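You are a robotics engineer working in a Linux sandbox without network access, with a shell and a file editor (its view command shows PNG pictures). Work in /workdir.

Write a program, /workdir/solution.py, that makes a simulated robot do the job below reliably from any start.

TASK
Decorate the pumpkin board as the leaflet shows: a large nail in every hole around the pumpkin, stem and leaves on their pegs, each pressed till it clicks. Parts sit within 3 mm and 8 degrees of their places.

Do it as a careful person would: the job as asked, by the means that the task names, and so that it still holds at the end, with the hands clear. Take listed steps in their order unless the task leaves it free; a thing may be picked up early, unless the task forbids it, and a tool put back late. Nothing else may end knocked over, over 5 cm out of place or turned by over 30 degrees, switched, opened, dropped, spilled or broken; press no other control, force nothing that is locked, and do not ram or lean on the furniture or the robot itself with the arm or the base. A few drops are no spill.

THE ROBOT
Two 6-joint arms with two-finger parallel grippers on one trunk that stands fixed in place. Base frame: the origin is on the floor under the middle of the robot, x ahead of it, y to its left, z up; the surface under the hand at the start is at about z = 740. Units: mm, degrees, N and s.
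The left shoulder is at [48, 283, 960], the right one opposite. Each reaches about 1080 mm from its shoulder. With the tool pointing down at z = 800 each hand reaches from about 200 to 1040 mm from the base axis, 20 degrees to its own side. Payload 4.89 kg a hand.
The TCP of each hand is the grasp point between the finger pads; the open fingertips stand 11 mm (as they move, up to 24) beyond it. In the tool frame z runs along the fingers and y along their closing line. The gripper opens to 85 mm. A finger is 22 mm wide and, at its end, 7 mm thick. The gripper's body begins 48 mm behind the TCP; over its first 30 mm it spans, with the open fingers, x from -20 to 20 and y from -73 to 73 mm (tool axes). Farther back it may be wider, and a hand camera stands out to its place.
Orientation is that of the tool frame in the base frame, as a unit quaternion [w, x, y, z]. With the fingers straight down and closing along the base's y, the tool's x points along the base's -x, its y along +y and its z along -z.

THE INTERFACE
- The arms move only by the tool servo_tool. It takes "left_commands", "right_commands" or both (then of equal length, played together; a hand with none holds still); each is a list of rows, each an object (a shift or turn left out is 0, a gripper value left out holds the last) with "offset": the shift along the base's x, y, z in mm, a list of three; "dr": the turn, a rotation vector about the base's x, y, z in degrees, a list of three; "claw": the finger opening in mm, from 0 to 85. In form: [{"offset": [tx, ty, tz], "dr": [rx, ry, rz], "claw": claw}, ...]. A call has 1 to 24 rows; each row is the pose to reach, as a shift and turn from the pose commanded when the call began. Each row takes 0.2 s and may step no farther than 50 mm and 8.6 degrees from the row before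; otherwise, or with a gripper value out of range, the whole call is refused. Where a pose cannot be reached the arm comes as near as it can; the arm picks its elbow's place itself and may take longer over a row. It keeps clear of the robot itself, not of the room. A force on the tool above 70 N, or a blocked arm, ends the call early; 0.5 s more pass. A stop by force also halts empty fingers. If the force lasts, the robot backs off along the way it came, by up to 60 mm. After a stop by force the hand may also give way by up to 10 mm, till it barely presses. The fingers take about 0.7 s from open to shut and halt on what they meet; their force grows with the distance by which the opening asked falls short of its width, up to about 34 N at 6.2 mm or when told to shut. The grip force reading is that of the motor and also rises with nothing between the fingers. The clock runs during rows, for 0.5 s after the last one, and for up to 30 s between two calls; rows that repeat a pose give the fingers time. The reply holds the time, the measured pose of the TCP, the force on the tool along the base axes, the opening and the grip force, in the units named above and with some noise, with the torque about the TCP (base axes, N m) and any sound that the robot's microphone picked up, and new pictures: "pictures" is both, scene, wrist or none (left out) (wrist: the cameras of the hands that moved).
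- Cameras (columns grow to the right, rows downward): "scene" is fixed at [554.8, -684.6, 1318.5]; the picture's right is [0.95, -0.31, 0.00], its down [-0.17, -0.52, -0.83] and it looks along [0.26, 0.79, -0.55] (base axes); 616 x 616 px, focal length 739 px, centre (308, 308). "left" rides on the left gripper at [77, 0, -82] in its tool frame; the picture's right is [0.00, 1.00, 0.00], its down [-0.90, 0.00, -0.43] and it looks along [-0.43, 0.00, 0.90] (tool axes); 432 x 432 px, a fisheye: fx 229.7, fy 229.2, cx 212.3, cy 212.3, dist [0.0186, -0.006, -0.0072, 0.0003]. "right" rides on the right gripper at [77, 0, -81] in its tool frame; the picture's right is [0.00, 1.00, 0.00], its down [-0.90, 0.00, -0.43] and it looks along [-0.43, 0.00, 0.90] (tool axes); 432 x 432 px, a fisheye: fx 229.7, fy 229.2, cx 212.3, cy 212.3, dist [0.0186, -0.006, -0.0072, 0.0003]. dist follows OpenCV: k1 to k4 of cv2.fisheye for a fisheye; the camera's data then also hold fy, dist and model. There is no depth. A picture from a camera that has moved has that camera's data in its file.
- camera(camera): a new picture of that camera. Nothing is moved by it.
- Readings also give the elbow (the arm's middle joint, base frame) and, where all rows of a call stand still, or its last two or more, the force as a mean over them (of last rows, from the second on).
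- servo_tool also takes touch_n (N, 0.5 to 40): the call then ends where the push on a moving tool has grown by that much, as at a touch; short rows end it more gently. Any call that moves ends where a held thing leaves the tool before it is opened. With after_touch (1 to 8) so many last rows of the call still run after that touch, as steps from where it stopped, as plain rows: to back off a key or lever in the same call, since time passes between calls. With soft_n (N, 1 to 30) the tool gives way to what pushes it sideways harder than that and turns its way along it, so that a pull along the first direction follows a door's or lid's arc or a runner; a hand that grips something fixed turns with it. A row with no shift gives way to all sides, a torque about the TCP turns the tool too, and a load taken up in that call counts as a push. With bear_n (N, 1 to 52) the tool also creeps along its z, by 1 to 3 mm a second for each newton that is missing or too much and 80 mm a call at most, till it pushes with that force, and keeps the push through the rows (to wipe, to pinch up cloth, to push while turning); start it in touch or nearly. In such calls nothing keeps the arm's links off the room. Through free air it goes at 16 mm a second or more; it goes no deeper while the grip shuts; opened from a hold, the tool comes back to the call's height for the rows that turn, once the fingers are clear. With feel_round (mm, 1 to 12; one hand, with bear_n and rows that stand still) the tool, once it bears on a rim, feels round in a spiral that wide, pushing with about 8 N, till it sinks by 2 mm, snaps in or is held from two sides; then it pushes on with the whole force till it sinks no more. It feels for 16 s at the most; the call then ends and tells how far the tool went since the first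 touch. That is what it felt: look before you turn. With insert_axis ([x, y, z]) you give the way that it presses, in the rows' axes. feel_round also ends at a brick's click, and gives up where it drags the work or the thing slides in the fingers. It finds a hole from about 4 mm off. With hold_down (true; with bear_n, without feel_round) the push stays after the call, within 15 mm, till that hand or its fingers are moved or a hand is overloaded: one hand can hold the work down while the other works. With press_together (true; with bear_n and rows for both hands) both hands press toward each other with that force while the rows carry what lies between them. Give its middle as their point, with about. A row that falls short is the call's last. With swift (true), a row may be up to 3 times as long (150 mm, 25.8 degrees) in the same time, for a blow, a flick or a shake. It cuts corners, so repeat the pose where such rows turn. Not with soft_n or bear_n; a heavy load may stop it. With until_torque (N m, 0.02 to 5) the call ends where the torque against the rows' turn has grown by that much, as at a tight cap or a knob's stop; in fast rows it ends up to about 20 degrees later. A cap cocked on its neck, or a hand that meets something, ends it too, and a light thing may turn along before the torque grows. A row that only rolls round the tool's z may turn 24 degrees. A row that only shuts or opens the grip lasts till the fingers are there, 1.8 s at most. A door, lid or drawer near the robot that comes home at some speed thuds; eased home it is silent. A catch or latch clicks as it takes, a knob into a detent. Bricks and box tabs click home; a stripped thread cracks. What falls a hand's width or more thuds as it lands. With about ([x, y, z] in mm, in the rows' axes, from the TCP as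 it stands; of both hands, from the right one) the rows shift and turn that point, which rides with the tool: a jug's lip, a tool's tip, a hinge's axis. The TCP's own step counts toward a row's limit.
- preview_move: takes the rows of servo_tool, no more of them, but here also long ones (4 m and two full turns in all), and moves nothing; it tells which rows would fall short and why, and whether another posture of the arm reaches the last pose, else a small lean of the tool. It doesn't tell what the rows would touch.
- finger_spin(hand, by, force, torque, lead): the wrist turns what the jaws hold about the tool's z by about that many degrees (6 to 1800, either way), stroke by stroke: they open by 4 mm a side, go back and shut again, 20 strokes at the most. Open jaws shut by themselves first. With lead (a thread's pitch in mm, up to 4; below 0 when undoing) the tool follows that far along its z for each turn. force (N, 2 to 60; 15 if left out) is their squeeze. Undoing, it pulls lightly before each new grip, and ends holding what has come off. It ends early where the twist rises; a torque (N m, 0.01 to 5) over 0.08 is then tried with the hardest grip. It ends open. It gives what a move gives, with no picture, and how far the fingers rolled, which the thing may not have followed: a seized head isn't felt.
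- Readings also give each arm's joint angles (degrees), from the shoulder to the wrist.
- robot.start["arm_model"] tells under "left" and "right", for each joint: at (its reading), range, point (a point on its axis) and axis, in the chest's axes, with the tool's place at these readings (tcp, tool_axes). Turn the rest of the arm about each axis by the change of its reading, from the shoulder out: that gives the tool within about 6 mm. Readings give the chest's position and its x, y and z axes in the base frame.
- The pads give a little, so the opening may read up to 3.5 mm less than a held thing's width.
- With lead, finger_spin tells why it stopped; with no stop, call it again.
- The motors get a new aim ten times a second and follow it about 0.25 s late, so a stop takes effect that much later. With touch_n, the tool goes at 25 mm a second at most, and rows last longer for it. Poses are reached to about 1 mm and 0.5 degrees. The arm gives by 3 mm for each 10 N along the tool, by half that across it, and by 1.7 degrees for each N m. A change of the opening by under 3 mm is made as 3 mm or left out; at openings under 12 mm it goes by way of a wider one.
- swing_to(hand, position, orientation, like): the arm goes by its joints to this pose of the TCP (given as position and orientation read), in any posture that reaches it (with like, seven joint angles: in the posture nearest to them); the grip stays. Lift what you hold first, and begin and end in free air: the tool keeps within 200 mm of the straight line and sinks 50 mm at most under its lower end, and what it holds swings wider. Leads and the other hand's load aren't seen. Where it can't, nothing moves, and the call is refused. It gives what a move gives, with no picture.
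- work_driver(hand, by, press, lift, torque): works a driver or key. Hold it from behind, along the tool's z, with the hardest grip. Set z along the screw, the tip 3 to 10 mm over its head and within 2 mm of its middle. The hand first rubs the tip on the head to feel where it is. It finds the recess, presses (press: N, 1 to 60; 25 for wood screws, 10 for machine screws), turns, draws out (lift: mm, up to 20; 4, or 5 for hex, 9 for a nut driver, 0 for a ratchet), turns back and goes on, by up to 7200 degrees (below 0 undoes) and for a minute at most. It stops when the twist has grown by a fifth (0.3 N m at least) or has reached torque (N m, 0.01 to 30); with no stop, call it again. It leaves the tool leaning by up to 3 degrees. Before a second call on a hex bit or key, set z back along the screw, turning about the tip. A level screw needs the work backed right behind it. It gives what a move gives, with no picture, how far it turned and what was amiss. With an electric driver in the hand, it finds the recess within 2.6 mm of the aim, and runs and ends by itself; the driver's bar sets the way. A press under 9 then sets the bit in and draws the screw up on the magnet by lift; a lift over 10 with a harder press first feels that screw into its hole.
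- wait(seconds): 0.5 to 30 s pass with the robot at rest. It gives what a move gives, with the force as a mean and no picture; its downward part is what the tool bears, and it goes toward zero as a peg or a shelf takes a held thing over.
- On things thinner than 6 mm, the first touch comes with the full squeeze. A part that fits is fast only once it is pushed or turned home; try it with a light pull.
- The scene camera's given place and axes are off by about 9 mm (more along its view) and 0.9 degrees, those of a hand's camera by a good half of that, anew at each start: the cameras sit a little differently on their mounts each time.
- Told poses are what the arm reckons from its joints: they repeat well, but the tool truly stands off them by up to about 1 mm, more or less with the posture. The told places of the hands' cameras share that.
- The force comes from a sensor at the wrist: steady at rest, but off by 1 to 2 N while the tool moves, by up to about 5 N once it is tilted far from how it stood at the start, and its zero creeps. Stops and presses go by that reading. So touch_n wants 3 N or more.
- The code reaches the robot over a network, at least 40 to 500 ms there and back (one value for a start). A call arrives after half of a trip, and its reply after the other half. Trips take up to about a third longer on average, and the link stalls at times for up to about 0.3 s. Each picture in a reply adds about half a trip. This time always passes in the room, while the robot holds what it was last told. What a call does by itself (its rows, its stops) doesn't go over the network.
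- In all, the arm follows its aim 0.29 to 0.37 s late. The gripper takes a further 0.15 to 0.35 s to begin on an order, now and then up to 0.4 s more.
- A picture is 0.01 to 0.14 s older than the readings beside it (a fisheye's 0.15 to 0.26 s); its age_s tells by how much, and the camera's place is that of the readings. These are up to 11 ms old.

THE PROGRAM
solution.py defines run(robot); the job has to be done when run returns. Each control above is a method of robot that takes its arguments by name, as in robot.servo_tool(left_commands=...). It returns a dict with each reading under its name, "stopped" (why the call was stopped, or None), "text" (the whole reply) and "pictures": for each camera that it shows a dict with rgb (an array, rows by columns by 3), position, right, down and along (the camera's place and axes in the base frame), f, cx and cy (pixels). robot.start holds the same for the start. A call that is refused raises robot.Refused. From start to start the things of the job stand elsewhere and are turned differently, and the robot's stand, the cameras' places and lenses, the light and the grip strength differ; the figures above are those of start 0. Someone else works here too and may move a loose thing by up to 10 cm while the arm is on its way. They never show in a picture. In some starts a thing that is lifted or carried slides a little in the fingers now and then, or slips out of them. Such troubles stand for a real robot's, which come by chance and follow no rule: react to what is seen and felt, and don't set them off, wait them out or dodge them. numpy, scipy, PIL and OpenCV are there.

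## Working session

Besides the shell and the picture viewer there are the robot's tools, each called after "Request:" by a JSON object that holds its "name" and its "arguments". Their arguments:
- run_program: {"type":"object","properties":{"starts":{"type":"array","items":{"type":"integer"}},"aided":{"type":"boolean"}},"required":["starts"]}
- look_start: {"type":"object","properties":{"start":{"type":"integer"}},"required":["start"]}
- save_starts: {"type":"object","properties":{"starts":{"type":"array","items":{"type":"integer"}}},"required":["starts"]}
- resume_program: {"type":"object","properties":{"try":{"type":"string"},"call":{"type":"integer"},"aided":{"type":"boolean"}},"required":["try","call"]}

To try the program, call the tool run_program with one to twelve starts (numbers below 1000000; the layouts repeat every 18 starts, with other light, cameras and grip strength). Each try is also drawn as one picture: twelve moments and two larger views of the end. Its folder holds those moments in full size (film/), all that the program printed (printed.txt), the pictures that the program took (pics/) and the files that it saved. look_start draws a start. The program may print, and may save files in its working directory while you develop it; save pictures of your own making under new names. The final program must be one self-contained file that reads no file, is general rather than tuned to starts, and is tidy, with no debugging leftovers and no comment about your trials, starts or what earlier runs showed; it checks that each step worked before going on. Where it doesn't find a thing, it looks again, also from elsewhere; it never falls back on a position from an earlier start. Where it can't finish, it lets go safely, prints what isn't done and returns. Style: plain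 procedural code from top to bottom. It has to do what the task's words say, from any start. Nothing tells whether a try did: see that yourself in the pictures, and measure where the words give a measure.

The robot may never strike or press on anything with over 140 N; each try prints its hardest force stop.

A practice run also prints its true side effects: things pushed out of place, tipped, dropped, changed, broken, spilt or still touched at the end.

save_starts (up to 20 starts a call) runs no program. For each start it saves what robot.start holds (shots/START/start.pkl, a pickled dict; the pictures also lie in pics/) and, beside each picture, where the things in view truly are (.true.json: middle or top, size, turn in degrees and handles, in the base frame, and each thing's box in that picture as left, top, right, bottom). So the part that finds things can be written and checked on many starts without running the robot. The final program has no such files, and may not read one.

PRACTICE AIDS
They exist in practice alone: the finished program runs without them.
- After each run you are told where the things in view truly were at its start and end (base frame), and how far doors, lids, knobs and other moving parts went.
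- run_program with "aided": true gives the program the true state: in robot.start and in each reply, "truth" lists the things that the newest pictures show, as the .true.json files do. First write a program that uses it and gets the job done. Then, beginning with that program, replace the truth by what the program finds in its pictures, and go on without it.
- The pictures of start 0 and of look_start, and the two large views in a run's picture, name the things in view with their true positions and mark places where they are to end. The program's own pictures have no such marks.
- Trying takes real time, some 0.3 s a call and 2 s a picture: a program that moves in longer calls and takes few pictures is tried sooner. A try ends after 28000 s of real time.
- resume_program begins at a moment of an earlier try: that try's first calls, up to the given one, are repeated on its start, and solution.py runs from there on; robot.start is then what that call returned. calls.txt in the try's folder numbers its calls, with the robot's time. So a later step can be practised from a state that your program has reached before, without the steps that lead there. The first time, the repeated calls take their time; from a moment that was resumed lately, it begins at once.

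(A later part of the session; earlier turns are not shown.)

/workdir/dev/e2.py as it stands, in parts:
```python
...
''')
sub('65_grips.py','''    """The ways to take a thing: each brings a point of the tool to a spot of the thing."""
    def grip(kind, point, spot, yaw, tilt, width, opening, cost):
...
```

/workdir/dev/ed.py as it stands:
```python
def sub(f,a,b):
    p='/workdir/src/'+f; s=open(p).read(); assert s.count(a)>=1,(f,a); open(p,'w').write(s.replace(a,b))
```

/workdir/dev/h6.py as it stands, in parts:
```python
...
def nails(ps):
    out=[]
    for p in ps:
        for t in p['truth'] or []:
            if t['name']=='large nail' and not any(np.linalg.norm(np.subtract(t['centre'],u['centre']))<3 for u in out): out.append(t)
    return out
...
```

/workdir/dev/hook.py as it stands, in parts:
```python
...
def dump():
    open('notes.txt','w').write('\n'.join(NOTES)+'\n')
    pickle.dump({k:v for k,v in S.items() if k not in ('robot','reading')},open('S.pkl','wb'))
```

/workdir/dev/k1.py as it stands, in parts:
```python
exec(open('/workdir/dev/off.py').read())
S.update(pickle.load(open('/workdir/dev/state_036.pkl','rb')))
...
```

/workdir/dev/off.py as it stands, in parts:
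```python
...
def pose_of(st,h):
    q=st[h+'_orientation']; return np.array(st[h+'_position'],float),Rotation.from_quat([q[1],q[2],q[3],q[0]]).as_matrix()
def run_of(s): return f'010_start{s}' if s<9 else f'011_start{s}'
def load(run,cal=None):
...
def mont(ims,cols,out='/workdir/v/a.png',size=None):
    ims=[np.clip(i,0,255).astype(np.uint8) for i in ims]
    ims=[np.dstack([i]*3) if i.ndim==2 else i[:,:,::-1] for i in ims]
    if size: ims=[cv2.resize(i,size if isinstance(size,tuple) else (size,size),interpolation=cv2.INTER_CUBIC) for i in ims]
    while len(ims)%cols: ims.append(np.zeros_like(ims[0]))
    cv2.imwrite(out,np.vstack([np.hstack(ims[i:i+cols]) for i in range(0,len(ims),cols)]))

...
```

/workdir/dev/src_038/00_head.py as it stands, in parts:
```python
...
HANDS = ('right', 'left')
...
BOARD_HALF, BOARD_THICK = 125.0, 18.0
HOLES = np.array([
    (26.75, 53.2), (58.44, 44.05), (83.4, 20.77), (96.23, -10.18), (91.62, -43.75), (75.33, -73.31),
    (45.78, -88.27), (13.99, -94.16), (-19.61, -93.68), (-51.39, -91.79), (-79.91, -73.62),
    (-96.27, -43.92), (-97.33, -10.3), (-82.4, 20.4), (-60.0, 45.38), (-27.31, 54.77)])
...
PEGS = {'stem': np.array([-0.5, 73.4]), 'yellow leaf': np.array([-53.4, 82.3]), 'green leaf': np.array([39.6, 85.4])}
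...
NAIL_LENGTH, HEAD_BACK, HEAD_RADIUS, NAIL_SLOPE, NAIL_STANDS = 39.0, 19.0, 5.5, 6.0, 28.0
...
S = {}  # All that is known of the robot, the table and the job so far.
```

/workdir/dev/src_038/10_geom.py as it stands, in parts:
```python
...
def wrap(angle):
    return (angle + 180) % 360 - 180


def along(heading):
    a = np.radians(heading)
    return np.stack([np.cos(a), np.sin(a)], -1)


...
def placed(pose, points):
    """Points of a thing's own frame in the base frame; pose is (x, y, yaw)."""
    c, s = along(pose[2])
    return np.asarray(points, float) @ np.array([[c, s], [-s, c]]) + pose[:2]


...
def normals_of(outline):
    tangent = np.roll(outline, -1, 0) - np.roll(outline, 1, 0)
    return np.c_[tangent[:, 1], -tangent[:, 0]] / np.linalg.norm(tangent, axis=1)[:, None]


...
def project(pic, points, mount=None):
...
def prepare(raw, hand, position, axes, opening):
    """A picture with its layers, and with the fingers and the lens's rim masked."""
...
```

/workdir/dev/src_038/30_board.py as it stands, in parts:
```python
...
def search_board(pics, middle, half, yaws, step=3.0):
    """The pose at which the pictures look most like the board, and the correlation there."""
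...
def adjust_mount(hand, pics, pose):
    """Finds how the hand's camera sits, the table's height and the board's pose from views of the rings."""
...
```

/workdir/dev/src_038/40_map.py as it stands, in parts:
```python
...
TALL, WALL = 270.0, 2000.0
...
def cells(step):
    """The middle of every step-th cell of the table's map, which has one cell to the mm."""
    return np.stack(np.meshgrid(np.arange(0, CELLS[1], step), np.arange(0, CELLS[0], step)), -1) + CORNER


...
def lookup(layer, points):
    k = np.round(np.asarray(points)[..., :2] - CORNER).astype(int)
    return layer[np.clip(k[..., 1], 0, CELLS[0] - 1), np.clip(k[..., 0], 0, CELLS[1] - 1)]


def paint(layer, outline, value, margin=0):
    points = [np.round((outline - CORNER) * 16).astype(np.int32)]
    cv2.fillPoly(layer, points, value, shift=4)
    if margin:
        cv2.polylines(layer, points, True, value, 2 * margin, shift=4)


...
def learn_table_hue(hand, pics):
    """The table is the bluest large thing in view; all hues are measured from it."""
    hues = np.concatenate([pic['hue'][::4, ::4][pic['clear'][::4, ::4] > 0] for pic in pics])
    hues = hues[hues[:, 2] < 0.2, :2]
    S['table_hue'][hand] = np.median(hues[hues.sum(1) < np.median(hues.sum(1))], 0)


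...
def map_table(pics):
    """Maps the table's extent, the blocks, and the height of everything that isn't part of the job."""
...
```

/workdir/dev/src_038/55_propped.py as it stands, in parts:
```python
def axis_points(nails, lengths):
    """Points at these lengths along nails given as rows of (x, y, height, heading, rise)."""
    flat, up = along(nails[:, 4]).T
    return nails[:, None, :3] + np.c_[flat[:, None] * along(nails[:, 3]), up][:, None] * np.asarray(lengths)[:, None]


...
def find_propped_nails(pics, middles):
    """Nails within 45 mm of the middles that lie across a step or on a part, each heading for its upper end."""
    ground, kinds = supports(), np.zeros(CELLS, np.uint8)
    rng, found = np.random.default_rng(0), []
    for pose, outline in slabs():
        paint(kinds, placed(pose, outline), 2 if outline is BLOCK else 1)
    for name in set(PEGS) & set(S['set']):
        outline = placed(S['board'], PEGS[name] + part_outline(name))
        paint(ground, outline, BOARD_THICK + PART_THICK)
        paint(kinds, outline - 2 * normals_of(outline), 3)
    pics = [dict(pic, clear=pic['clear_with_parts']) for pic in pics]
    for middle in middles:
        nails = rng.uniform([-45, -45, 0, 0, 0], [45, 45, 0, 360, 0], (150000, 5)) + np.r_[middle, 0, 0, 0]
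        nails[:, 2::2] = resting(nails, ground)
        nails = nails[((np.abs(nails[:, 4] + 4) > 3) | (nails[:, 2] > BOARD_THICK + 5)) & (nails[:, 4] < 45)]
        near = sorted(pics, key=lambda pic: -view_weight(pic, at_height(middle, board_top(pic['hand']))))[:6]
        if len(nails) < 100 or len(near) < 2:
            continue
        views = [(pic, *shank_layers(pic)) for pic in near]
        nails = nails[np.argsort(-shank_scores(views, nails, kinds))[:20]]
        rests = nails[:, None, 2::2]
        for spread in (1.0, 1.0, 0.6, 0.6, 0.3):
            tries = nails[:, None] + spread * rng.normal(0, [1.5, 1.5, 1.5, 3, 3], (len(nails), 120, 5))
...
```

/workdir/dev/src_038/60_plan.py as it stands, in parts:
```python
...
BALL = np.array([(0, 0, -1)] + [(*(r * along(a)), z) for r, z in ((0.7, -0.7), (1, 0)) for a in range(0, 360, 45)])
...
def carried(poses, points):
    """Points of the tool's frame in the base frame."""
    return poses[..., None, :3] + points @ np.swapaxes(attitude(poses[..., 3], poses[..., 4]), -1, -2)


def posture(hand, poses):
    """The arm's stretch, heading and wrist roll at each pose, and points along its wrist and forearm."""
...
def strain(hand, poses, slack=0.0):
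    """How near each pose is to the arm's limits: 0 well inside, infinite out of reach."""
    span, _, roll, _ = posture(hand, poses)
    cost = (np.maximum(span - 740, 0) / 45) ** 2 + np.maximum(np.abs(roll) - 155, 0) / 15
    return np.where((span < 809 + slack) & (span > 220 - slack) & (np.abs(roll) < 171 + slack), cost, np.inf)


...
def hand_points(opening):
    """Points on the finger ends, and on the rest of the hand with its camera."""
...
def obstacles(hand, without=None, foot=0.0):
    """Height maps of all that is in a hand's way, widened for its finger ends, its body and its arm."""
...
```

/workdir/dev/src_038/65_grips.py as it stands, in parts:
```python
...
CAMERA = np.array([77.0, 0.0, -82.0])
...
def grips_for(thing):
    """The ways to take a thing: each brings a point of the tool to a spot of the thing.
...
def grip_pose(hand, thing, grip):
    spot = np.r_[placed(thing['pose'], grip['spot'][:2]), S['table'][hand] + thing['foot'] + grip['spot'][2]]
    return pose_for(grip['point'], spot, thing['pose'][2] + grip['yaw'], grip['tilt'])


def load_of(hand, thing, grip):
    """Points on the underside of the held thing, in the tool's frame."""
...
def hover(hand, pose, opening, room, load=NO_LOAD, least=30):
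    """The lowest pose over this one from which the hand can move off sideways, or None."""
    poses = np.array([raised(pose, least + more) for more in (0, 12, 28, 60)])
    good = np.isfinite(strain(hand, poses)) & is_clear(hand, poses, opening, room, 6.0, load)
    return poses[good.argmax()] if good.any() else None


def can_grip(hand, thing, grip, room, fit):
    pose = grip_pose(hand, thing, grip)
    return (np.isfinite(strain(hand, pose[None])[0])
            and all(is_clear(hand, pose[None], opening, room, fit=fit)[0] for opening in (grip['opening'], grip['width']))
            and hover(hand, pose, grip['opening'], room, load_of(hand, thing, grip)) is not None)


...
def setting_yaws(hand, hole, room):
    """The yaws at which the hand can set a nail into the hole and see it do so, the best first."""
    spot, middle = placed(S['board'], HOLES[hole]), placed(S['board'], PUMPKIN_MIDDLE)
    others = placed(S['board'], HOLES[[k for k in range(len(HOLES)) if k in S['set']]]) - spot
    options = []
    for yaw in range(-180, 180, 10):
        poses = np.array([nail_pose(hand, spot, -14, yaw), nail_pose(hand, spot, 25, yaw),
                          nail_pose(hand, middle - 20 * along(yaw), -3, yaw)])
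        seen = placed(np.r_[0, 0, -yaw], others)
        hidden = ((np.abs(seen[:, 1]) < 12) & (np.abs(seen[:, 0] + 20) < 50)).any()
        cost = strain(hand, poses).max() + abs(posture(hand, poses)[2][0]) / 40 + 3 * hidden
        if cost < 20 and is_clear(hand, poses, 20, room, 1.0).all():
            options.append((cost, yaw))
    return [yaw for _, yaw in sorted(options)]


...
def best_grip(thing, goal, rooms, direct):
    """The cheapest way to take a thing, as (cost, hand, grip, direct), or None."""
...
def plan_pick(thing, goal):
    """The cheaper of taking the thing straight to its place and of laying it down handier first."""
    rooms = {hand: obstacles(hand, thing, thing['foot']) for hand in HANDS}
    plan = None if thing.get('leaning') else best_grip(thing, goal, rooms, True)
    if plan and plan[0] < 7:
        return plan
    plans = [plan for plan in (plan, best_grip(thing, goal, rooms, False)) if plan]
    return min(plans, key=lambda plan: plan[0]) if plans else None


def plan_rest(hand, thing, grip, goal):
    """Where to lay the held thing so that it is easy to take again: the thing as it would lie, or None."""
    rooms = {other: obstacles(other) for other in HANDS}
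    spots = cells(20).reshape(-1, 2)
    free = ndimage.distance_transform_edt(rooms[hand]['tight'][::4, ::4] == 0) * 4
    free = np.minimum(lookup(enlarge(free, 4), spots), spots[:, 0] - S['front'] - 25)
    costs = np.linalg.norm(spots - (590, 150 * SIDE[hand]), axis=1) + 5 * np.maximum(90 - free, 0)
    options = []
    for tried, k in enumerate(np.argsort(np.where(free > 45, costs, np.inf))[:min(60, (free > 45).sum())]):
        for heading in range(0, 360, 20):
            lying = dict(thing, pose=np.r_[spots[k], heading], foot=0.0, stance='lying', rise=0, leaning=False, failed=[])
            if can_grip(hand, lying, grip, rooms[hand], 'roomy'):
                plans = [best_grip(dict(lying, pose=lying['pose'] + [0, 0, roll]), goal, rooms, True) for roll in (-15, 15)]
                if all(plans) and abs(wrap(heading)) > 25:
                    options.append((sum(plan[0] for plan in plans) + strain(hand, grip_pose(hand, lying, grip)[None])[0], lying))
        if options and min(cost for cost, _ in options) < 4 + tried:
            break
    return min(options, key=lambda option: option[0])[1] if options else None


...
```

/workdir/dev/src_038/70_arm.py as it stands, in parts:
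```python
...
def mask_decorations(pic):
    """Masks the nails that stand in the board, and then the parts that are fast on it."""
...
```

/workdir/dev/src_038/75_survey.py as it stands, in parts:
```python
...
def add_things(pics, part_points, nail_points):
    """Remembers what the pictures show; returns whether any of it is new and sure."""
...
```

View /workdir/v/a.png

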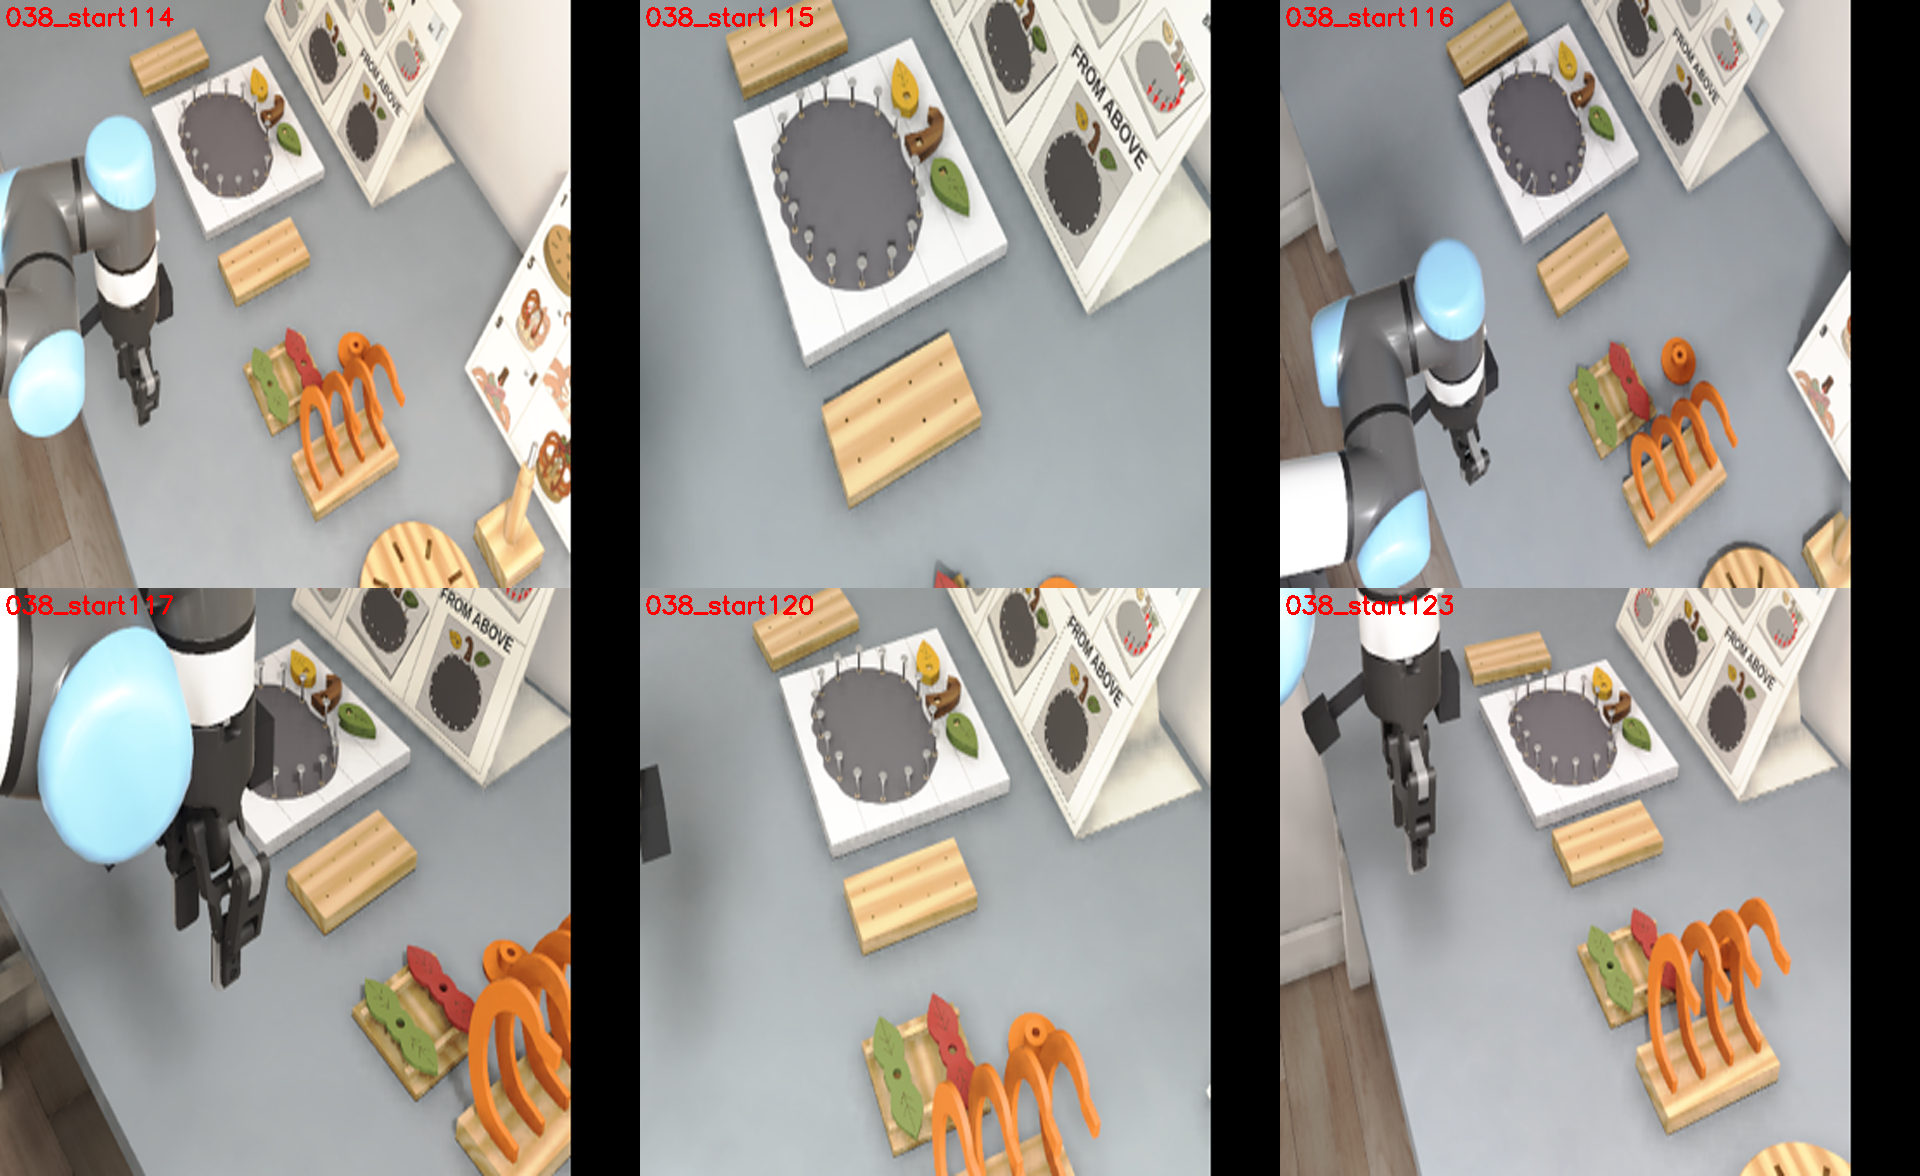

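```bash
cd /workdir && cat > dev/k2.py <<'E'
exec(open('/workdir/dev/off.py').read())
import json,re
run=sys.argv[1]; spot=np.array(list(map(float,sys.argv[2:5]))); lo,hi=int(sys.argv[5]),int(sys.argv[6])
S['mount']={h:np.zeros(6) for h in HANDS}
out=[]
for f in sorted(glob.glob(f'/workdir/runs/{run}/pics/*.json'),key=lambda f:int(f.split('/')[-1].split('_')[0])):
    n=int(f.split('/')[-1].split('_')[0]); d=json.load(open(f))
    if not lo<=n<=hi or 'dist' not in d: continue
    pic=dict(hand='left',place=np.array(d['position']),axes=np.array([d['right'],d['down'],d['along']]).T,**{k:d[k] for k in ('f','fy','cx','cy','dist')})
    dist=np.linalg.norm(pic['place']-spot); u,v=project(pic,spot)
    if dist<float(sys.argv[7]) and 60<u<372 and 40<v<270: out.append((n,f,u,v,dist))
print(len(out),[o[0] for o in out])
ims=[]
for n,f,u,v,dist in out[::max(1,len(out)//18)][:18]:
    im=cv2.imread(f[:-5]+'.png')[:,:,::-1]; w=int(120*130/dist)
    im=cv2.resize(cv2.getRectSubPix(np.ascontiguousarray(im),(w,w),(float(u),float(v))),(300,300),interpolation=cv2.INTER_CUBIC)
    cv2.putText(im,str(n),(5,20),0,0.6,(255,0,0),2); ims.append(im)
mont(ims,6)
E
python3 dev/k2.py 038_start116 723 -47 775 700 4000 170; grep -c camera runs/038_start116/calls.txt; sed -n '860,866p' runs/038_start116/calls.txt
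```

```text
41 [1076, 1102, 1107, 1127, 1132, 1178, 1204, 1244, 1249, 1270, 1314, 1340, 1432, 1459, 1485, 1531, 1559, 1561, 1563, 1565, 1700, 2001, 2003, 2022, 2024, 2027, 2029, 2031, 2101, 2103, 2249, 2251, 2254, 2256, 2258, 2284, 2286, 2289, 2291, 2408, 2881]
844
860 1643.0 s servo_tool
861 1645.8 s servo_tool
862 1649.2 s servo_tool
863 1650.7 s servo_tool
864 1652.8 s servo_tool
865 1654.5 s servo_tool
866 1656.1 s servo_tool
```

View /workdir/v/a.png

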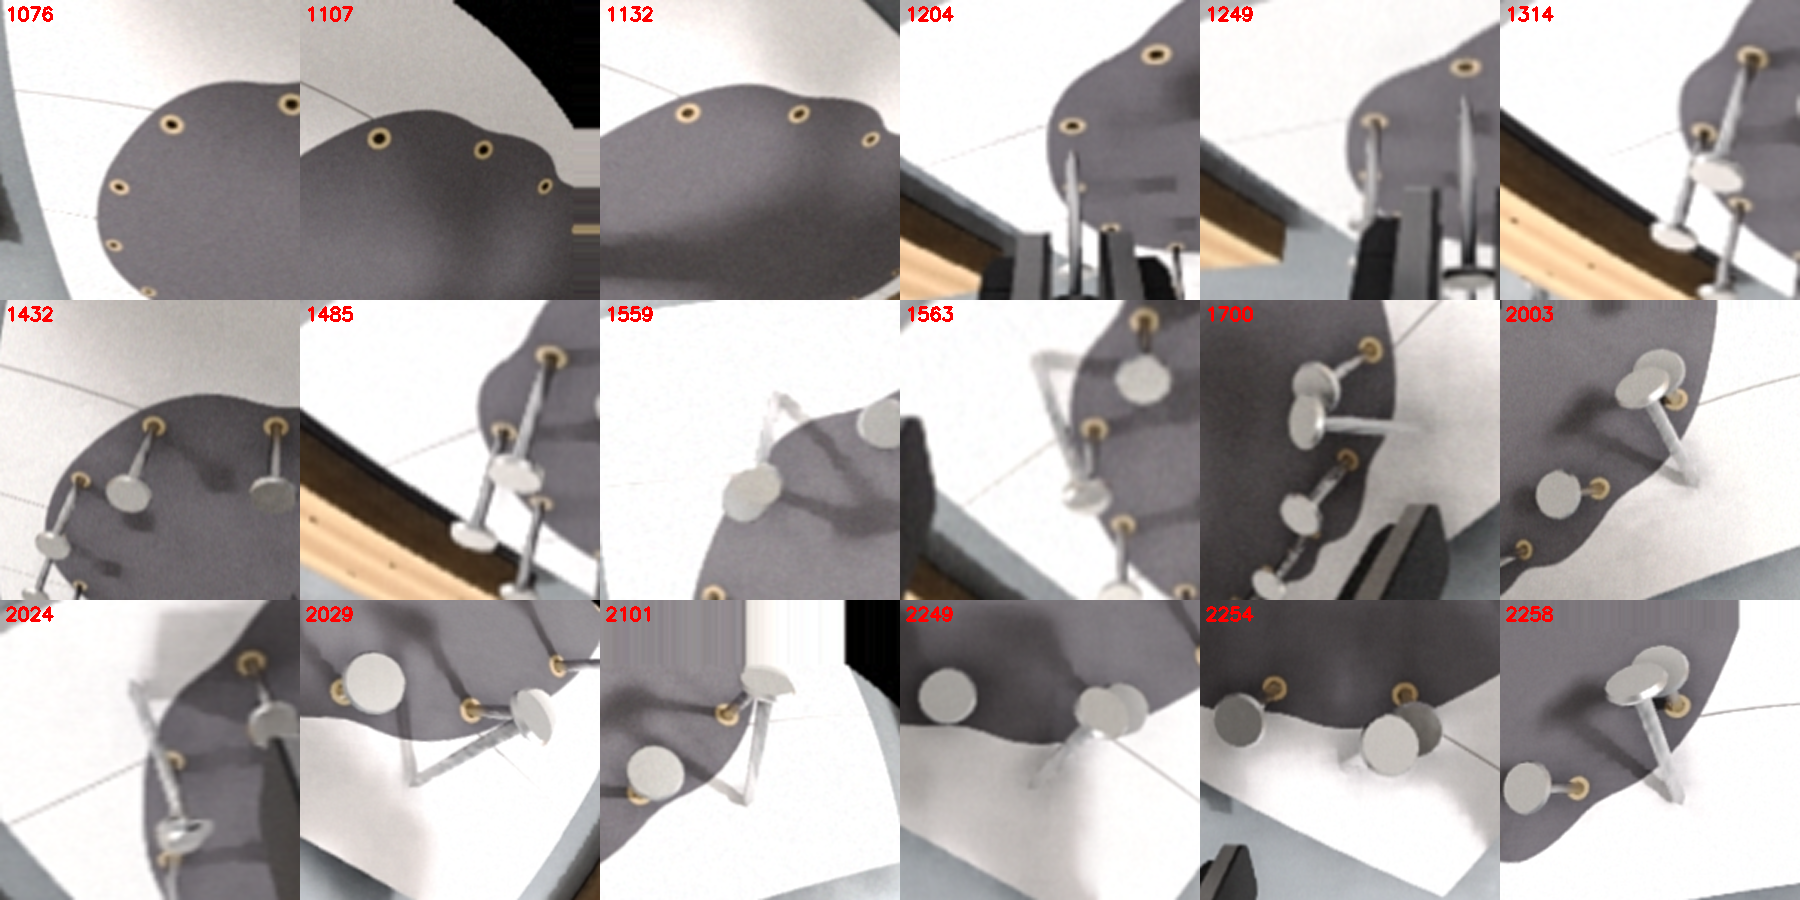

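View /workdir/runs/038_start116/film.png

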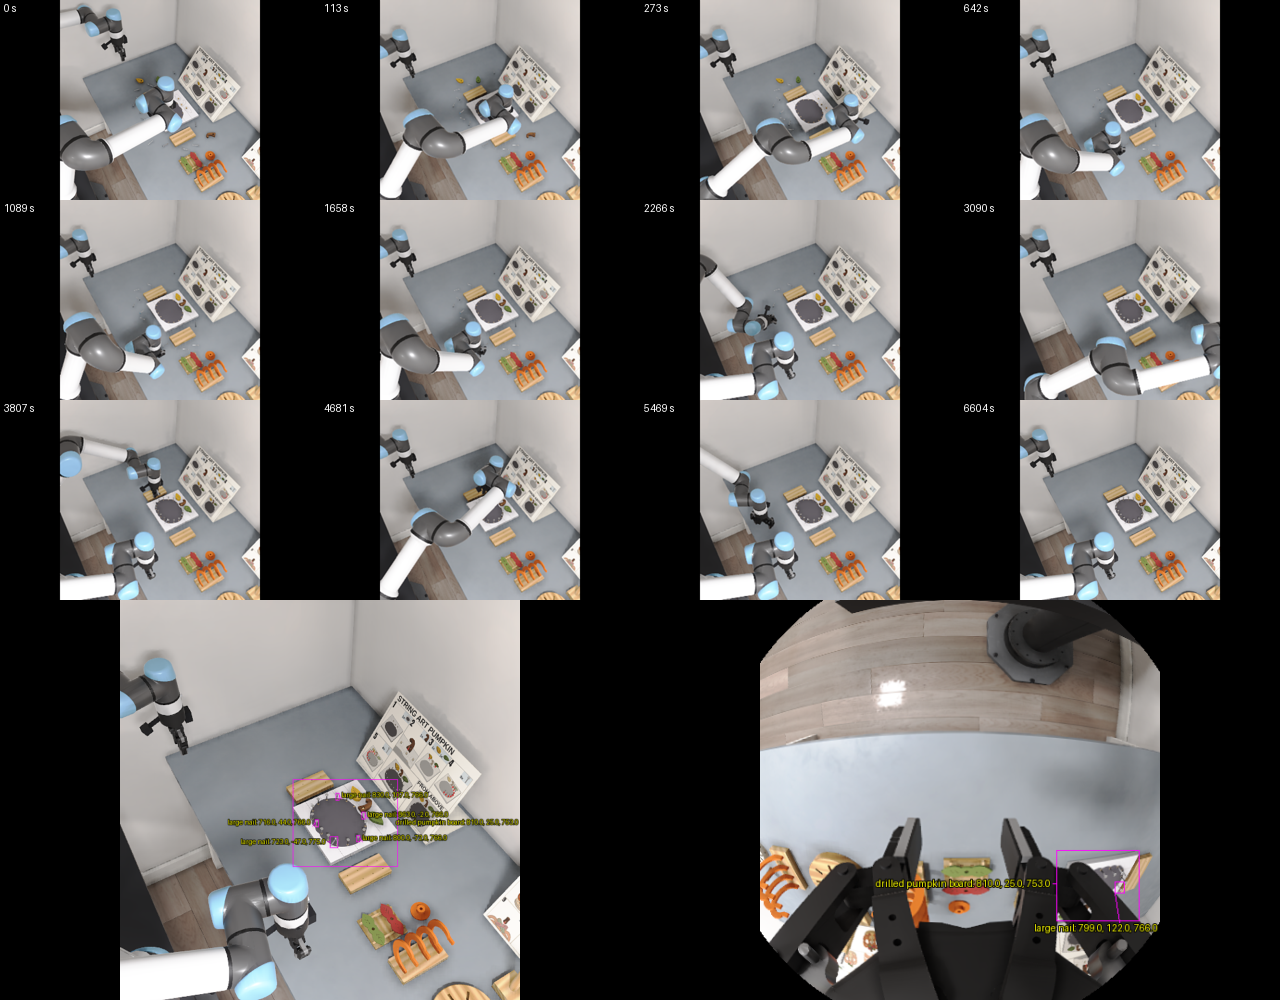

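```bash
cd /workdir && python3 - <<'E'
import glob,json
fs=sorted(glob.glob('runs/038_start116/pics/*.json'),key=lambda f:int(f.split('/')[-1].split('_')[0]))
out=[]
for f in fs:
    n=int(f.split('/')[-1].split('_')[0]); d=json.load(open(f))
    if 100<n<1130 and 'dist' in d:
        p=d['position']; out.append(f"{n}{f.split('_')[-1][0]}:{p[0]:.0f},{p[1]:.0f},{p[2]-740:.0f}")
print(len(out)); print(' '.join(out))
E
```

```text
148
102l:752,24,186 104l:733,-74,161 107l:820,32,214 110l:775,78,170 113l:797,55,219 116l:523,394,225 119l:523,255,226 121l:522,115,226 123l:683,115,226 125l:683,255,226 128l:683,395,226 130l:822,395,225 132l:823,256,226 134l:823,115,226 137l:933,115,241 139l:958,254,241 141l:959,394,241 149r:914,-254,138 151r:969,-293,149 169r:522,-212,158 171r:509,-182,159 183r:790,24,162 185r:932,25,178 187r:933,25,161 200l:744,339,139 202l:778,312,149 212l:789,24,164 214l:882,28,168 216l:883,28,152 227l:866,311,139 229l:837,252,150 247l:528,131,159 249l:537,142,166 260l:790,24,164 262l:902,-42,184 264l:902,-42,168 276l:633,11,159 278l:602,-20,165 289l:652,75,108 294l:743,41,101 305r:966,-64,183 307r:964,-68,179 324r:540,-220,123 327r:499,-289,135 342r:539,-220,123 344r:500,-288,135 360r:539,-219,123 362r:499,-289,134 378r:540,-220,122 380r:500,-289,135 396r:539,-219,124 398r:499,-289,135 414r:539,-220,123 416r:500,-289,135 431r:540,-219,123 433r:499,-288,135 449r:539,-220,123 451r:499,-289,135 467r:540,-219,123 469r:500,-289,135 485r:539,-220,123 487r:500,-288,135 502r:539,-220,123 504r:500,-290,135 520r:540,-220,123 522r:499,-289,135 537r:540,-220,122 539r:500,-290,134 555r:539,-220,123 557r:500,-289,134 573r:540,-219,122 575r:500,-289,135 590r:539,-220,123 592r:499,-289,135 608r:539,-220,122 610r:499,-289,135 625r:540,-220,123 627r:499,-289,135 643r:539,-220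,123 645r:499,-290,134 660r:540,-220,122 662r:499,-289,135 678r:540,-220,122 680r:499,-290,135 695r:539,-220,123 697r:500,-290,135 713r:540,-220,123 715r:499,-290,134 730r:540,-220,123 732r:500,-289,135 747r:540,-220,123 749r:500,-290,135 765r:539,-220,123 767r:500,-289,135 782r:539,-220,123 784r:500,-289,134 800r:540,-220,123 802r:500,-289,134 817r:539,-220,123 819r:500,-289,135 835r:539,-220,123 837r:500,-290,135 852r:540,-220,123 854r:500,-290,135 869r:540,-220,122 871r:500,-290,135 887r:540,-220,122 889r:499,-289,135 892r:570,-220,113 894r:525,-194,113 896r:525,-246,113 911r:540,-220,122 913r:500,-290,135 928r:540,-220,122 931r:500,-289,135 946r:539,-220,122 948r:499,-289,135 958r:538,-223,158 960r:592,-170,158 962r:485,-170,158 964r:485,-276,158 966r:591,-276,158 970r:885,-140,158 972r:917,-94,148 989r:520,-40,123 991r:506,-119,135 1006r:520,-40,122 1008r:505,-119,134 1023r:520,-40,123 1025r:505,-119,135 1041r:519,-40,123 1043r:505,-119,135 1053r:519,-43,158 1055r:571,11,158 1057r:466,10,158 1059r:466,-96,158 1061r:572,-96,158 1064r:634,117,158 1066r:594,102,164 1076r:652,-26,107 1081r:734,-77,101 1091r:614,-34,158 1093r:645,-64,164 1102r:651,-26,107 1107r:711,-102,100 1116r:608,65,158 1118r:631,29,164 1127r:651,-26,107
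```

```bash
cd /workdir && cat > dev/k3.py <<'E'
exec(open('/workdir/dev/off.py').read())
exec(open('/workdir/src/90_run.py').read())
import json
def note(*a,**k): pass
def saved(run,lo,hi,opening=85):
    out=[]
    for f in sorted(glob.glob(f'/workdir/runs/{run}/pics/*.json'),key=lambda f:int(f.split('/')[-1].split('_')[0])):
        n=int(f.split('/')[-1].split('_')[0]); hand=f.split('_')[-1][:-5]
        if not lo<=n<=hi or hand not in HANDS: continue
        d=json.load(open(f)); d['rgb']=cv2.imread(f[:-5]+'.png')[:,:,::-1]
        a=np.radians(25.5); M=np.array([[0,1,0],[-np.cos(a),0,-np.sin(a)],[-np.sin(a),0,np.cos(a)]]).T
        axes=np.array([d['right'],d['down'],d['along']]).T@M.T
        pic=prepare(d,hand,np.array(d['position'])-axes@CAMERA,axes,opening); pic['n']=n
        if 'board' in S: mask_decorations(pic)
        out.append(pic)
    return out
E
cat > dev/k4.py <<'E'
exec(open('/workdir/dev/k3.py').read())
S.update(clicked=False, told={}, pose={}, active='right', held=None, loose=[], search=[], set=[], done=[], calibrated=[], surveys=[0], charted=WALL, mount={hand: np.zeros(6) for hand in HANDS}, table={hand: 740.0 for hand in HANDS}, table_hue={})
pics=saved('038_start116',1,141); print([(p['n'],p['hand'][0],round(p['place'][2]-740)) for p in pics])
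high=pics[:17]
for hand in HANDS: learn_table_hue(hand,[p for p in high if p['hand']==hand])
S['board'],score=search_board(high,np.array([760,50]),330,np.arange(0,360,6.0),4.0); print(S['board'],score)
for hand in HANDS:
    ring=[p for p in pics[17:] if p['hand']==hand][:6]
    S['board']=adjust_mount(hand,ring,S['board']); print(S['board'],S['mount'][hand],S['table'][hand]); S['calibrated'].append(hand)
map_table(pics); S['charted']=S['others']
add_things(pics,cells(2),cells(1)[360:1400,100:900])
print([(t['name'][:2],t['pose'].round().tolist(),round(float(t['score']),2)) for t in S['loose']])
pickle.dump(S,open('/workdir/dev/state_116.pkl','wb'))
im=np.clip(S['others'][300:1400,100:950],0,270)*255/270; cv2.imwrite('/workdir/v/a.png',im.astype(np.uint8).T[::-1,::-1])
E
time python3 dev/k4.py
```

```text
[(5, 'r', 350), (7, 'r', 350), (10, 'r', 351), (12, 'r', 501), (14, 'r', 501), (17, 'r', 501), (19, 'r', 501), (22, 'r', 351), (24, 'r', 351), (27, 'r', 350), (29, 'r', 351), (32, 'r', 351), (36, 'l', 350), (38, 'l', 351), (41, 'l', 351), (43, 'l', 351), (46, 'l', 351), (51, 'r', 271), (53, 'r', 186), (56, 'r', 160), (58, 'r', 213), (62, 'r', 169), (64, 'r', 218), (67, 'r', 225), (69, 'r', 225), (72, 'r', 224), (74, 'r', 225), (77, 'r', 225), (79, 'r', 224), (81, 'r', 225), (84, 'r', 225), (86, 'r', 225), (89, 'r', 241), (91, 'r', 240), (93, 'r', 240), (100, 'l', 271), (102, 'l', 186), (104, 'l', 161), (107, 'l', 214), (110, 'l', 170), (113, 'l', 219), (116, 'l', 225), (119, 'l', 226), (121, 'l', 226), (123, 'l', 226), (125, 'l', 226), (128, 'l', 226), (130, 'l', 225), (132, 'l', 226), (134, 'l', 226), (137, 'l', 241), (139, 'l', 241), (141, 'l', 241)]
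[812.  26. 270.] 0.9599374
[809.23  24.69 270.19] [-3.18  5.12 -3.12  0.22  0.15 -0.3 ] 739.298031379561
[809.73  24.51 270.05] [-1.84 -0.02  3.03  0.61 -0.4   0.81] 739.9110191068074
[('st', [933.0, -259.0, 47.0], 1.0), ('ye', [752.0, 355.0, 313.0], 1.0), ('gr', [859.0, 298.0, 51.0], 1.0), ('na', [687.0, 302.0, 168.0], 1.05), ('na', [1006.0, 323.0, 71.0], 1.03), ('na', [792.0, 293.0, 305.0], 1.01), ('na', [613.0, 195.0, 49.0], 1.01), ('na', [634.0, 117.0, 21.0], 0.97), ('na', [747.0, 248.0, 189.0], 0.94), ('na', [659.0, 228.0, 100.0], 0.92), ('na', [609.0, 65.0, 122.0], 0.91), ('na', [633.0, 11.0, 45.0], 0.89), ('na', [966.0, -64.0, 64.0], 0.89), ('na', [568.0, -116.0, 190.0], 0.89), ('na', [733.0, -260.0, 323.0], 0.88), ('na', [885.0, -140.0, 55.0], 0.85), ('na', [641.0, -175.0, 3.0], 0.83), ('na', [614.0, -34.0, 135.0], 0.81), ('na', [798.0, -265.0, 144.0], 0.76), ('na', [712.0, 168.0, 353.0], 0.26), ('na', [707.0, 160.0, 355.0], 0.26), ('na', [945.0, -15.0, 88.0], 0.26)]
real	1m1.697s
user	1m7.483s
sys	0m1.118s
```

```bash
cd /workdir && cat > dev/k5.py <<'E'
exec(open('/workdir/dev/k3.py').read())
S.update(pickle.load(open('/workdir/dev/state_116.pkl','rb')))
S['set']=list(PEGS)+[0]; S['done']=list(S['set'])
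S['loose']=[t for t in S['loose'] if t['name']=='nail' and np.linalg.norm(t['pose'][:2]-(633,11))>5]
for h in HANDS: print(h,setting_yaws(h,1,obstacles(h)))
th=[t for t in S['loose'] if np.linalg.norm(t['pose'][:2]-(966,-64))<5][0]
for k in range(3):
    p=plan_pick(th,1); print(th['pose'],p[0],p[1],p[2]['kind'],p[3])
    rooms={h:obstacles(h,th,0) for h in HANDS}; d=best_grip(th,1,rooms,True); print('  direct',d and d[:2])
    if p[3]: break
    S['active']=p[1]; S['loose']=[t for t in S['loose'] if t is not th]
    t=time.time(); ly=plan_rest(p[1],th,p[2],1); print('  rest',ly['pose'],time.time()-t); th=dict(ly,score=1.0,origin=th['pose'][:2]); S['loose'].append(th)
E
python3 dev/k5.py
```

```text
right [20, 10, 30, 0, 40, 50, 60, 70, 80, 90, 100, 110, 120]
left [0, 10, 20, 30, 40, 50, -110]
[965.79 -63.63  64.41] 8.890724621014785 right shank False
  direct None
  rest [ 540. -220.   60.] 0.5289571285247803
[ 540. -220.   60.] 7.25 right shank False
  direct None
  rest [ 540. -220.   60.] 0.4745464324951172
[ 540. -220.   60.] 7.25 right shank False
  direct None
  rest [ 540. -220.   60.] 0.5219266414642334
```

View /workdir/v/a.png

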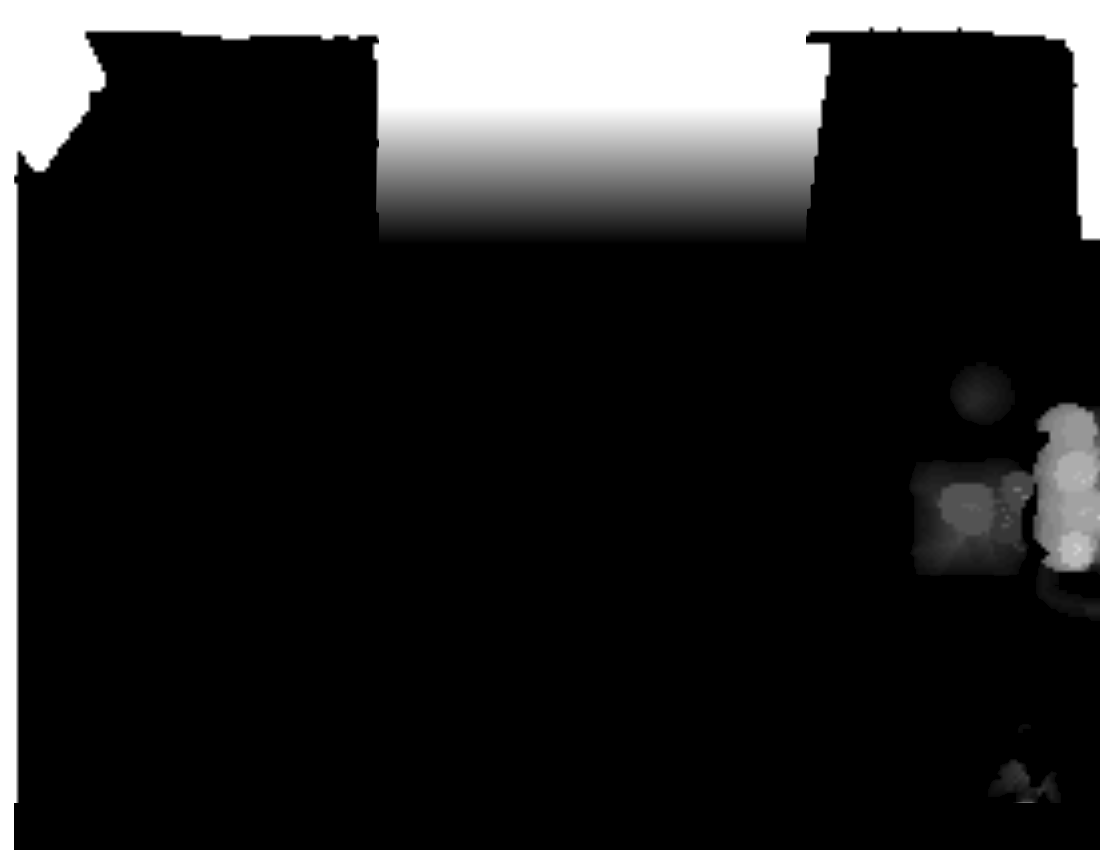

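```bash
cd /workdir && cat >> dev/k5.py <<'E'
for hd in (45,52,60,68,75):
    t=dict(th,pose=np.array([540.,-220,hd])); g=grips_for(t)[0]; print(hd,'wrist roll',posture('right',grip_pose('right',t,g)[None])[2])
E
python3 dev/k5.py | tail -5
python3 - <<'E'
import sys; sys.path.insert(0,'dev')
from ed import sub
sub('65_grips.py', """            lying = dict(thing, pose=np.r_[spots[k], heading], foot=0.0, stance='lying', rise=0, leaning=False, failed=[])
            if can_grip(hand, lying, grip, rooms[hand], 'roomy'):
                plans = [best_grip(dict(lying, pose=lying['pose'] + [0, 0, roll]), goal, rooms, True) for roll in (-15, 15)]
                if all(plans) and abs(wrap(heading)) > 25:
                    options.append((sum(plan[0] for plan in plans) + strain(hand, grip_pose(hand, lying, grip)[None])[0], lying))
""", """            lying = dict(thing, pose=np.r_[spots[k], heading], foot=0.0, stance='lying', rise=0, leaning=False, failed=[],
                         rests=earlier + [heading])
            if abs(wrap(heading)) > 25 and can_grip(hand, lying, grip, rooms[hand], 'roomy'):
                plans = [best_grip(dict(lying, pose=lying['pose'] + [0, 0, roll]), goal, rooms, True) for roll in (-15, 0, 15)]
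                if all(plans):
                    cost = plans[0][0] + plans[2][0] + 5 * earlier.count(heading)
                    options.append((cost + strain(hand, grip_pose(hand, lying, grip)[None])[0], lying))
""")
sub('65_grips.py', """    options = []
    for tried, k in enumerate""", """    options, earlier = [], thing.get('rests', [])
    for tried, k in enumerate""")
sub('65_grips.py', "    if plan and plan[0] < 7:\n", "    if plan and (plan[0] < 7 or 'rests' in thing):\n")
E
python3 dev/k5.py | head -8; cat dev/z1.py; cat dev/par.sh
```

```text
45 wrist roll [131.27]
52 wrist roll [120.04]
60 wrist roll [106.83]
68 wrist roll [93.8]
75 wrist roll [83.04]
right [20, 10, 30, 0, 40, 50, 60, 70, 80, 90, 100, 110, 120]
left [0, 10, 20, 30, 40, 50, -110]
[965.79 -63.63  64.41] 8.890724621014785 right shank False
  direct None
  rest [ 540. -220.  200.] 0.5252060890197754
[ 540. -220.  200.] 0.0 right head True
  direct (np.float64(0.0), 'right')
45 wrist roll [131.27]
# Monte Carlo: things moved by up to 10 cm; nails dropped on the decorated board
exec(open('/workdir/dev/u2.py').read())
TR=pickle.load(open('/workdir/dev/truth.pkl','rb'))
PARK={h:parked(h) for h in HANDS}
def setup(s):
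    S.update(pickle.load(open(f'/workdir/dev/map{s}.pkl','rb'))); fixold(); S['others']=S['others'].astype(np.float32)
    parts,N,St=pickle.load(open(f'/workdir/dev/things{s}.pkl','rb'))
    for n,p in parts.items(): paint(S['others'],placed(p['pose'],part_outline(n)),0,14)
    T=[t for t in TR[s] if t['name']=='large nail']
    N=[n for n in N if min(np.linalg.norm(n['pose'][:2]-t['centre'][:2]) for t in T)<7 or n['score']>0.55]
    S['loose']=[dict(t,failed=[],score=1.0,stance='standing' if t.get('standing') else 'lying') for t in list(parts.values())+N+St]; S['done']=[]; S['set']=[]; S['pose']=dict(PARK); S['active']='right'
def fits(t,foot):
    room=obstacles('left',t,foot)['tight']
    return all((lookup(room,np.r_[o,edge_points(o,2)[0]] if i==0 else np.r_[o,edge_points(o,2)[0]]) <= foot+0.1).all() and (lookup(supports(),o)==foot).all() for i,(o,_) in enumerate(shapes_of(t)))
def full(t,goal):
    plan=plan_pick(t,goal)
    if plan is None: return 'NONE'
    c,h,g,d=plan; room=obstacles(h,t,t['foot']); load=load_of(h,t,g)
    a=hover(h,grip_pose(h,t,g),g['opening'],room,load)
    keep=S['loose']; S['loose']=[u for u in keep if u is not t]; room=obstacles(h); tag=''
    if route(h,PARK[h],a,g['opening'],room) is None: tag+='!R0'
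    if not d:
        r=plan_rest(h,t,g,goal)
        if r is None: tag+='!B'
        elif route(h,a,raised(grip_pose(h,r,g),35),g['width'],room,load) is None: tag+='!R1'
    S['loose']=keep
    return tag or ('ok' if d else 'ok*')
if __name__=='__main__' and len(sys.argv)>2:
  for s in map(int,sys.argv[1].split(',')):
    setup(s); rng=np.random.default_rng(s); out=[]; t0=time.time()
    if sys.argv[2]=='move':
      for k in range(12):
        t=S['loose'][k%3] if k<9 else S['loose'][rng.integers(3,len(S['loose']))]; old=t['pose']
        for _ in range(50):
            t['pose']=old+np.r_[rng.uniform(40,100)*along(rng.uniform(0,360)),rng.uniform(-30,30)]
            if t['pose'][0]>S['front']+30 and fits(t,0): break
        r=full(t,t['name'] if t['name'] in PEGS else 0); out.append(r if r.startswith('ok') else f"{r}:{t['name'][:2]}{t['pose'].round().tolist()}"); t['pose']=old
    else:
      S['loose']=[]
      for k in range(10):
        n=rng.integers(0,16); S['set']=list(PEGS)+list(range(n)); 
        for _ in range(200):
            at=HOLES[n]+rng.normal(0,25,2) if k%2 else rng.uniform(-120,120,2)
            t=dict(name='nail',pose=np.r_[placed(S['board'],at),rng.uniform(0,360)],foot=18.,stance='lying',score=1.,failed=[]); S['loose']=[t]
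            if fits(t,18.): break
        r=full(t,n); out.append(r if r.startswith('ok') else f"{r}:{n}{np.r_[at,wrap(t['pose'][2]-S['board'][2])].round().tolist()}")
    print(s,sum(o=='ok' for o in out),sum(o=='ok*' for o in out),*[o for o in out if not o.startswith('ok')],f'{time.time()-t0:.0f}s',flush=True)
cd /workdir; export OMP_NUM_THREADS=1; (python3 dev/$1 0,1,2,3,4,5,6,7,8 $2 > /tmp/a.txt 2>&1 &  python3 dev/$1 9,10,11,12,13,14,15,16,17 $2 > /tmp/b.txt 2>&1; wait); cat /tmp/a.txt /tmp/b.txt
```

```bash
cd /workdir && cat > dev/k6.py <<'E'
exec(open('/workdir/dev/k3.py').read())
S.update(pickle.load(open('/workdir/dev/state_116.pkl','rb')))
S['set']=list(PEGS)+[0]; S['done']=list(S['set'])
S['loose']=[t for t in S['loose'] if t['name']=='nail' and np.linalg.norm(t['pose'][:2]-(633,11))>5 and np.linalg.norm(t['pose'][:2]-(966,-64))>5]
room=obstacles('right'); print(S['front'])
for hd in (45,52,56,60,64,68,75):
    t=dict(name='nail',stance='lying',foot=0.,pose=np.array([540.,-220,hd]),failed=[]); g=grips_for(t)[0]; p=grip_pose('right',t,g)
    spots=(posture('right',p[None])[3][:,:,None]+45*BALL).reshape(-1,3); gap=spots[:,2]-740-lookup(room['arm'],spots)
    e,b=hand_points(20); gb=carried(p,b); gb=gb[:,2]-740-lookup(room['body'],gb)
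    print(hd,strain('right',p[None]),can_grip('right',t,g,room,'tight'),'arm gap',gap.min().round(),spots[gap.argmin()].round(),'body',gb.min().round(), 'hover',hover('right',p,20,room,load_of('right',t,g)) is not None)
E
python3 dev/k6.py
```

```text
400.0
45 [0.] True arm gap 32.0 [ 417. -388.  885.] body 17.0 hover True
52 [0.] False arm gap 1.0 [ 433. -389.  853.] body 17.0 hover True
56 [0.] False arm gap 1.0 [ 420. -387.  853.] body 17.0 hover True
60 [0.] False arm gap 1.0 [ 430. -393.  853.] body 17.0 hover True
64 [0.] False arm gap 1.0 [ 441. -399.  853.] body 17.0 hover True
68 [0.] True arm gap 20.0 [ 422. -406.  872.] body 17.0 hover True
75 [0.] True arm gap 32.0 [ 480. -384.  830.] body 17.0 hover True
```

```bash
cd /workdir && python3 - <<'E'
import sys; sys.path.insert(0,'dev')
from ed import sub
sub('55_propped.py', """        paint(kinds, outline - 2 * normals_of(outline), 3)
""", """        paint(kinds, outline - 2 * normals_of(outline), 3)
    for hole in set(S['set']) - set(PEGS):
        paint(ground, placed(S['board'], HOLES[hole] + 6.5 * along(np.arange(0, 360, 30))), BOARD_THICK + NAIL_STANDS)
""")
sub('55_propped.py', "& (nails[:, 4] < 45)]", "& (nails[:, 4] < 78)]\n        nails = nails[nails[:, 2] < BOARD_THICK + NAIL_STANDS]")
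E
cat > dev/k7.py <<'E'
exec(open('/workdir/dev/k3.py').read())
S.update(pickle.load(open('/workdir/dev/state_116.pkl','rb')))
S['set']=list(PEGS)+list(range(15)); S['done']=list(S['set']); S['loose']=[]
spot=np.array([723.,-47,775]); ims=[]
for lo,hi in ((1555,1566),(2020,2031),(2245,2258)):
    pics=saved('038_start116',lo,hi); t=time.time()
    r=find_propped_nails(pics,[spot[:2]+np.array([12.,-9])])
    print(lo,len(pics),f'{time.time()-t:.1f}s',[((np.r_[a['pose'][:2],a['foot']+743.5]).round(1).tolist(),round(a['pose'][2]),round(a['rise']),round(float(a['score']),2)) for a in r[:4]])
    for p in (pics*2)[:5]:
        u,v=project(p,spot); im=cv2.resize(cv2.getRectSubPix(p['rgb'],(111,111),(float(u),float(v))),(333,333),interpolation=cv2.INTER_CUBIC)
        for a,col in zip(r[:2],((255,0,0),(0,0,255))):
            ax=axis_points(np.r_[a['pose'][:2],a['foot']+743.5,a['pose'][2],a['rise']][None],np.linspace(-19,20,8))[0]
            for k,w in enumerate((project(p,ax)-(u,v))*3+166): cv2.circle(im,(int(w[0]),int(w[1])),4 if k==0 else 2,col,-1)
        ims.append(im)
mont(ims,5,size=280)
E
python3 dev/k7.py
```

```text
1555 4 1.0s []
2020 5 1.1s []
2245 5 1.2s []
```

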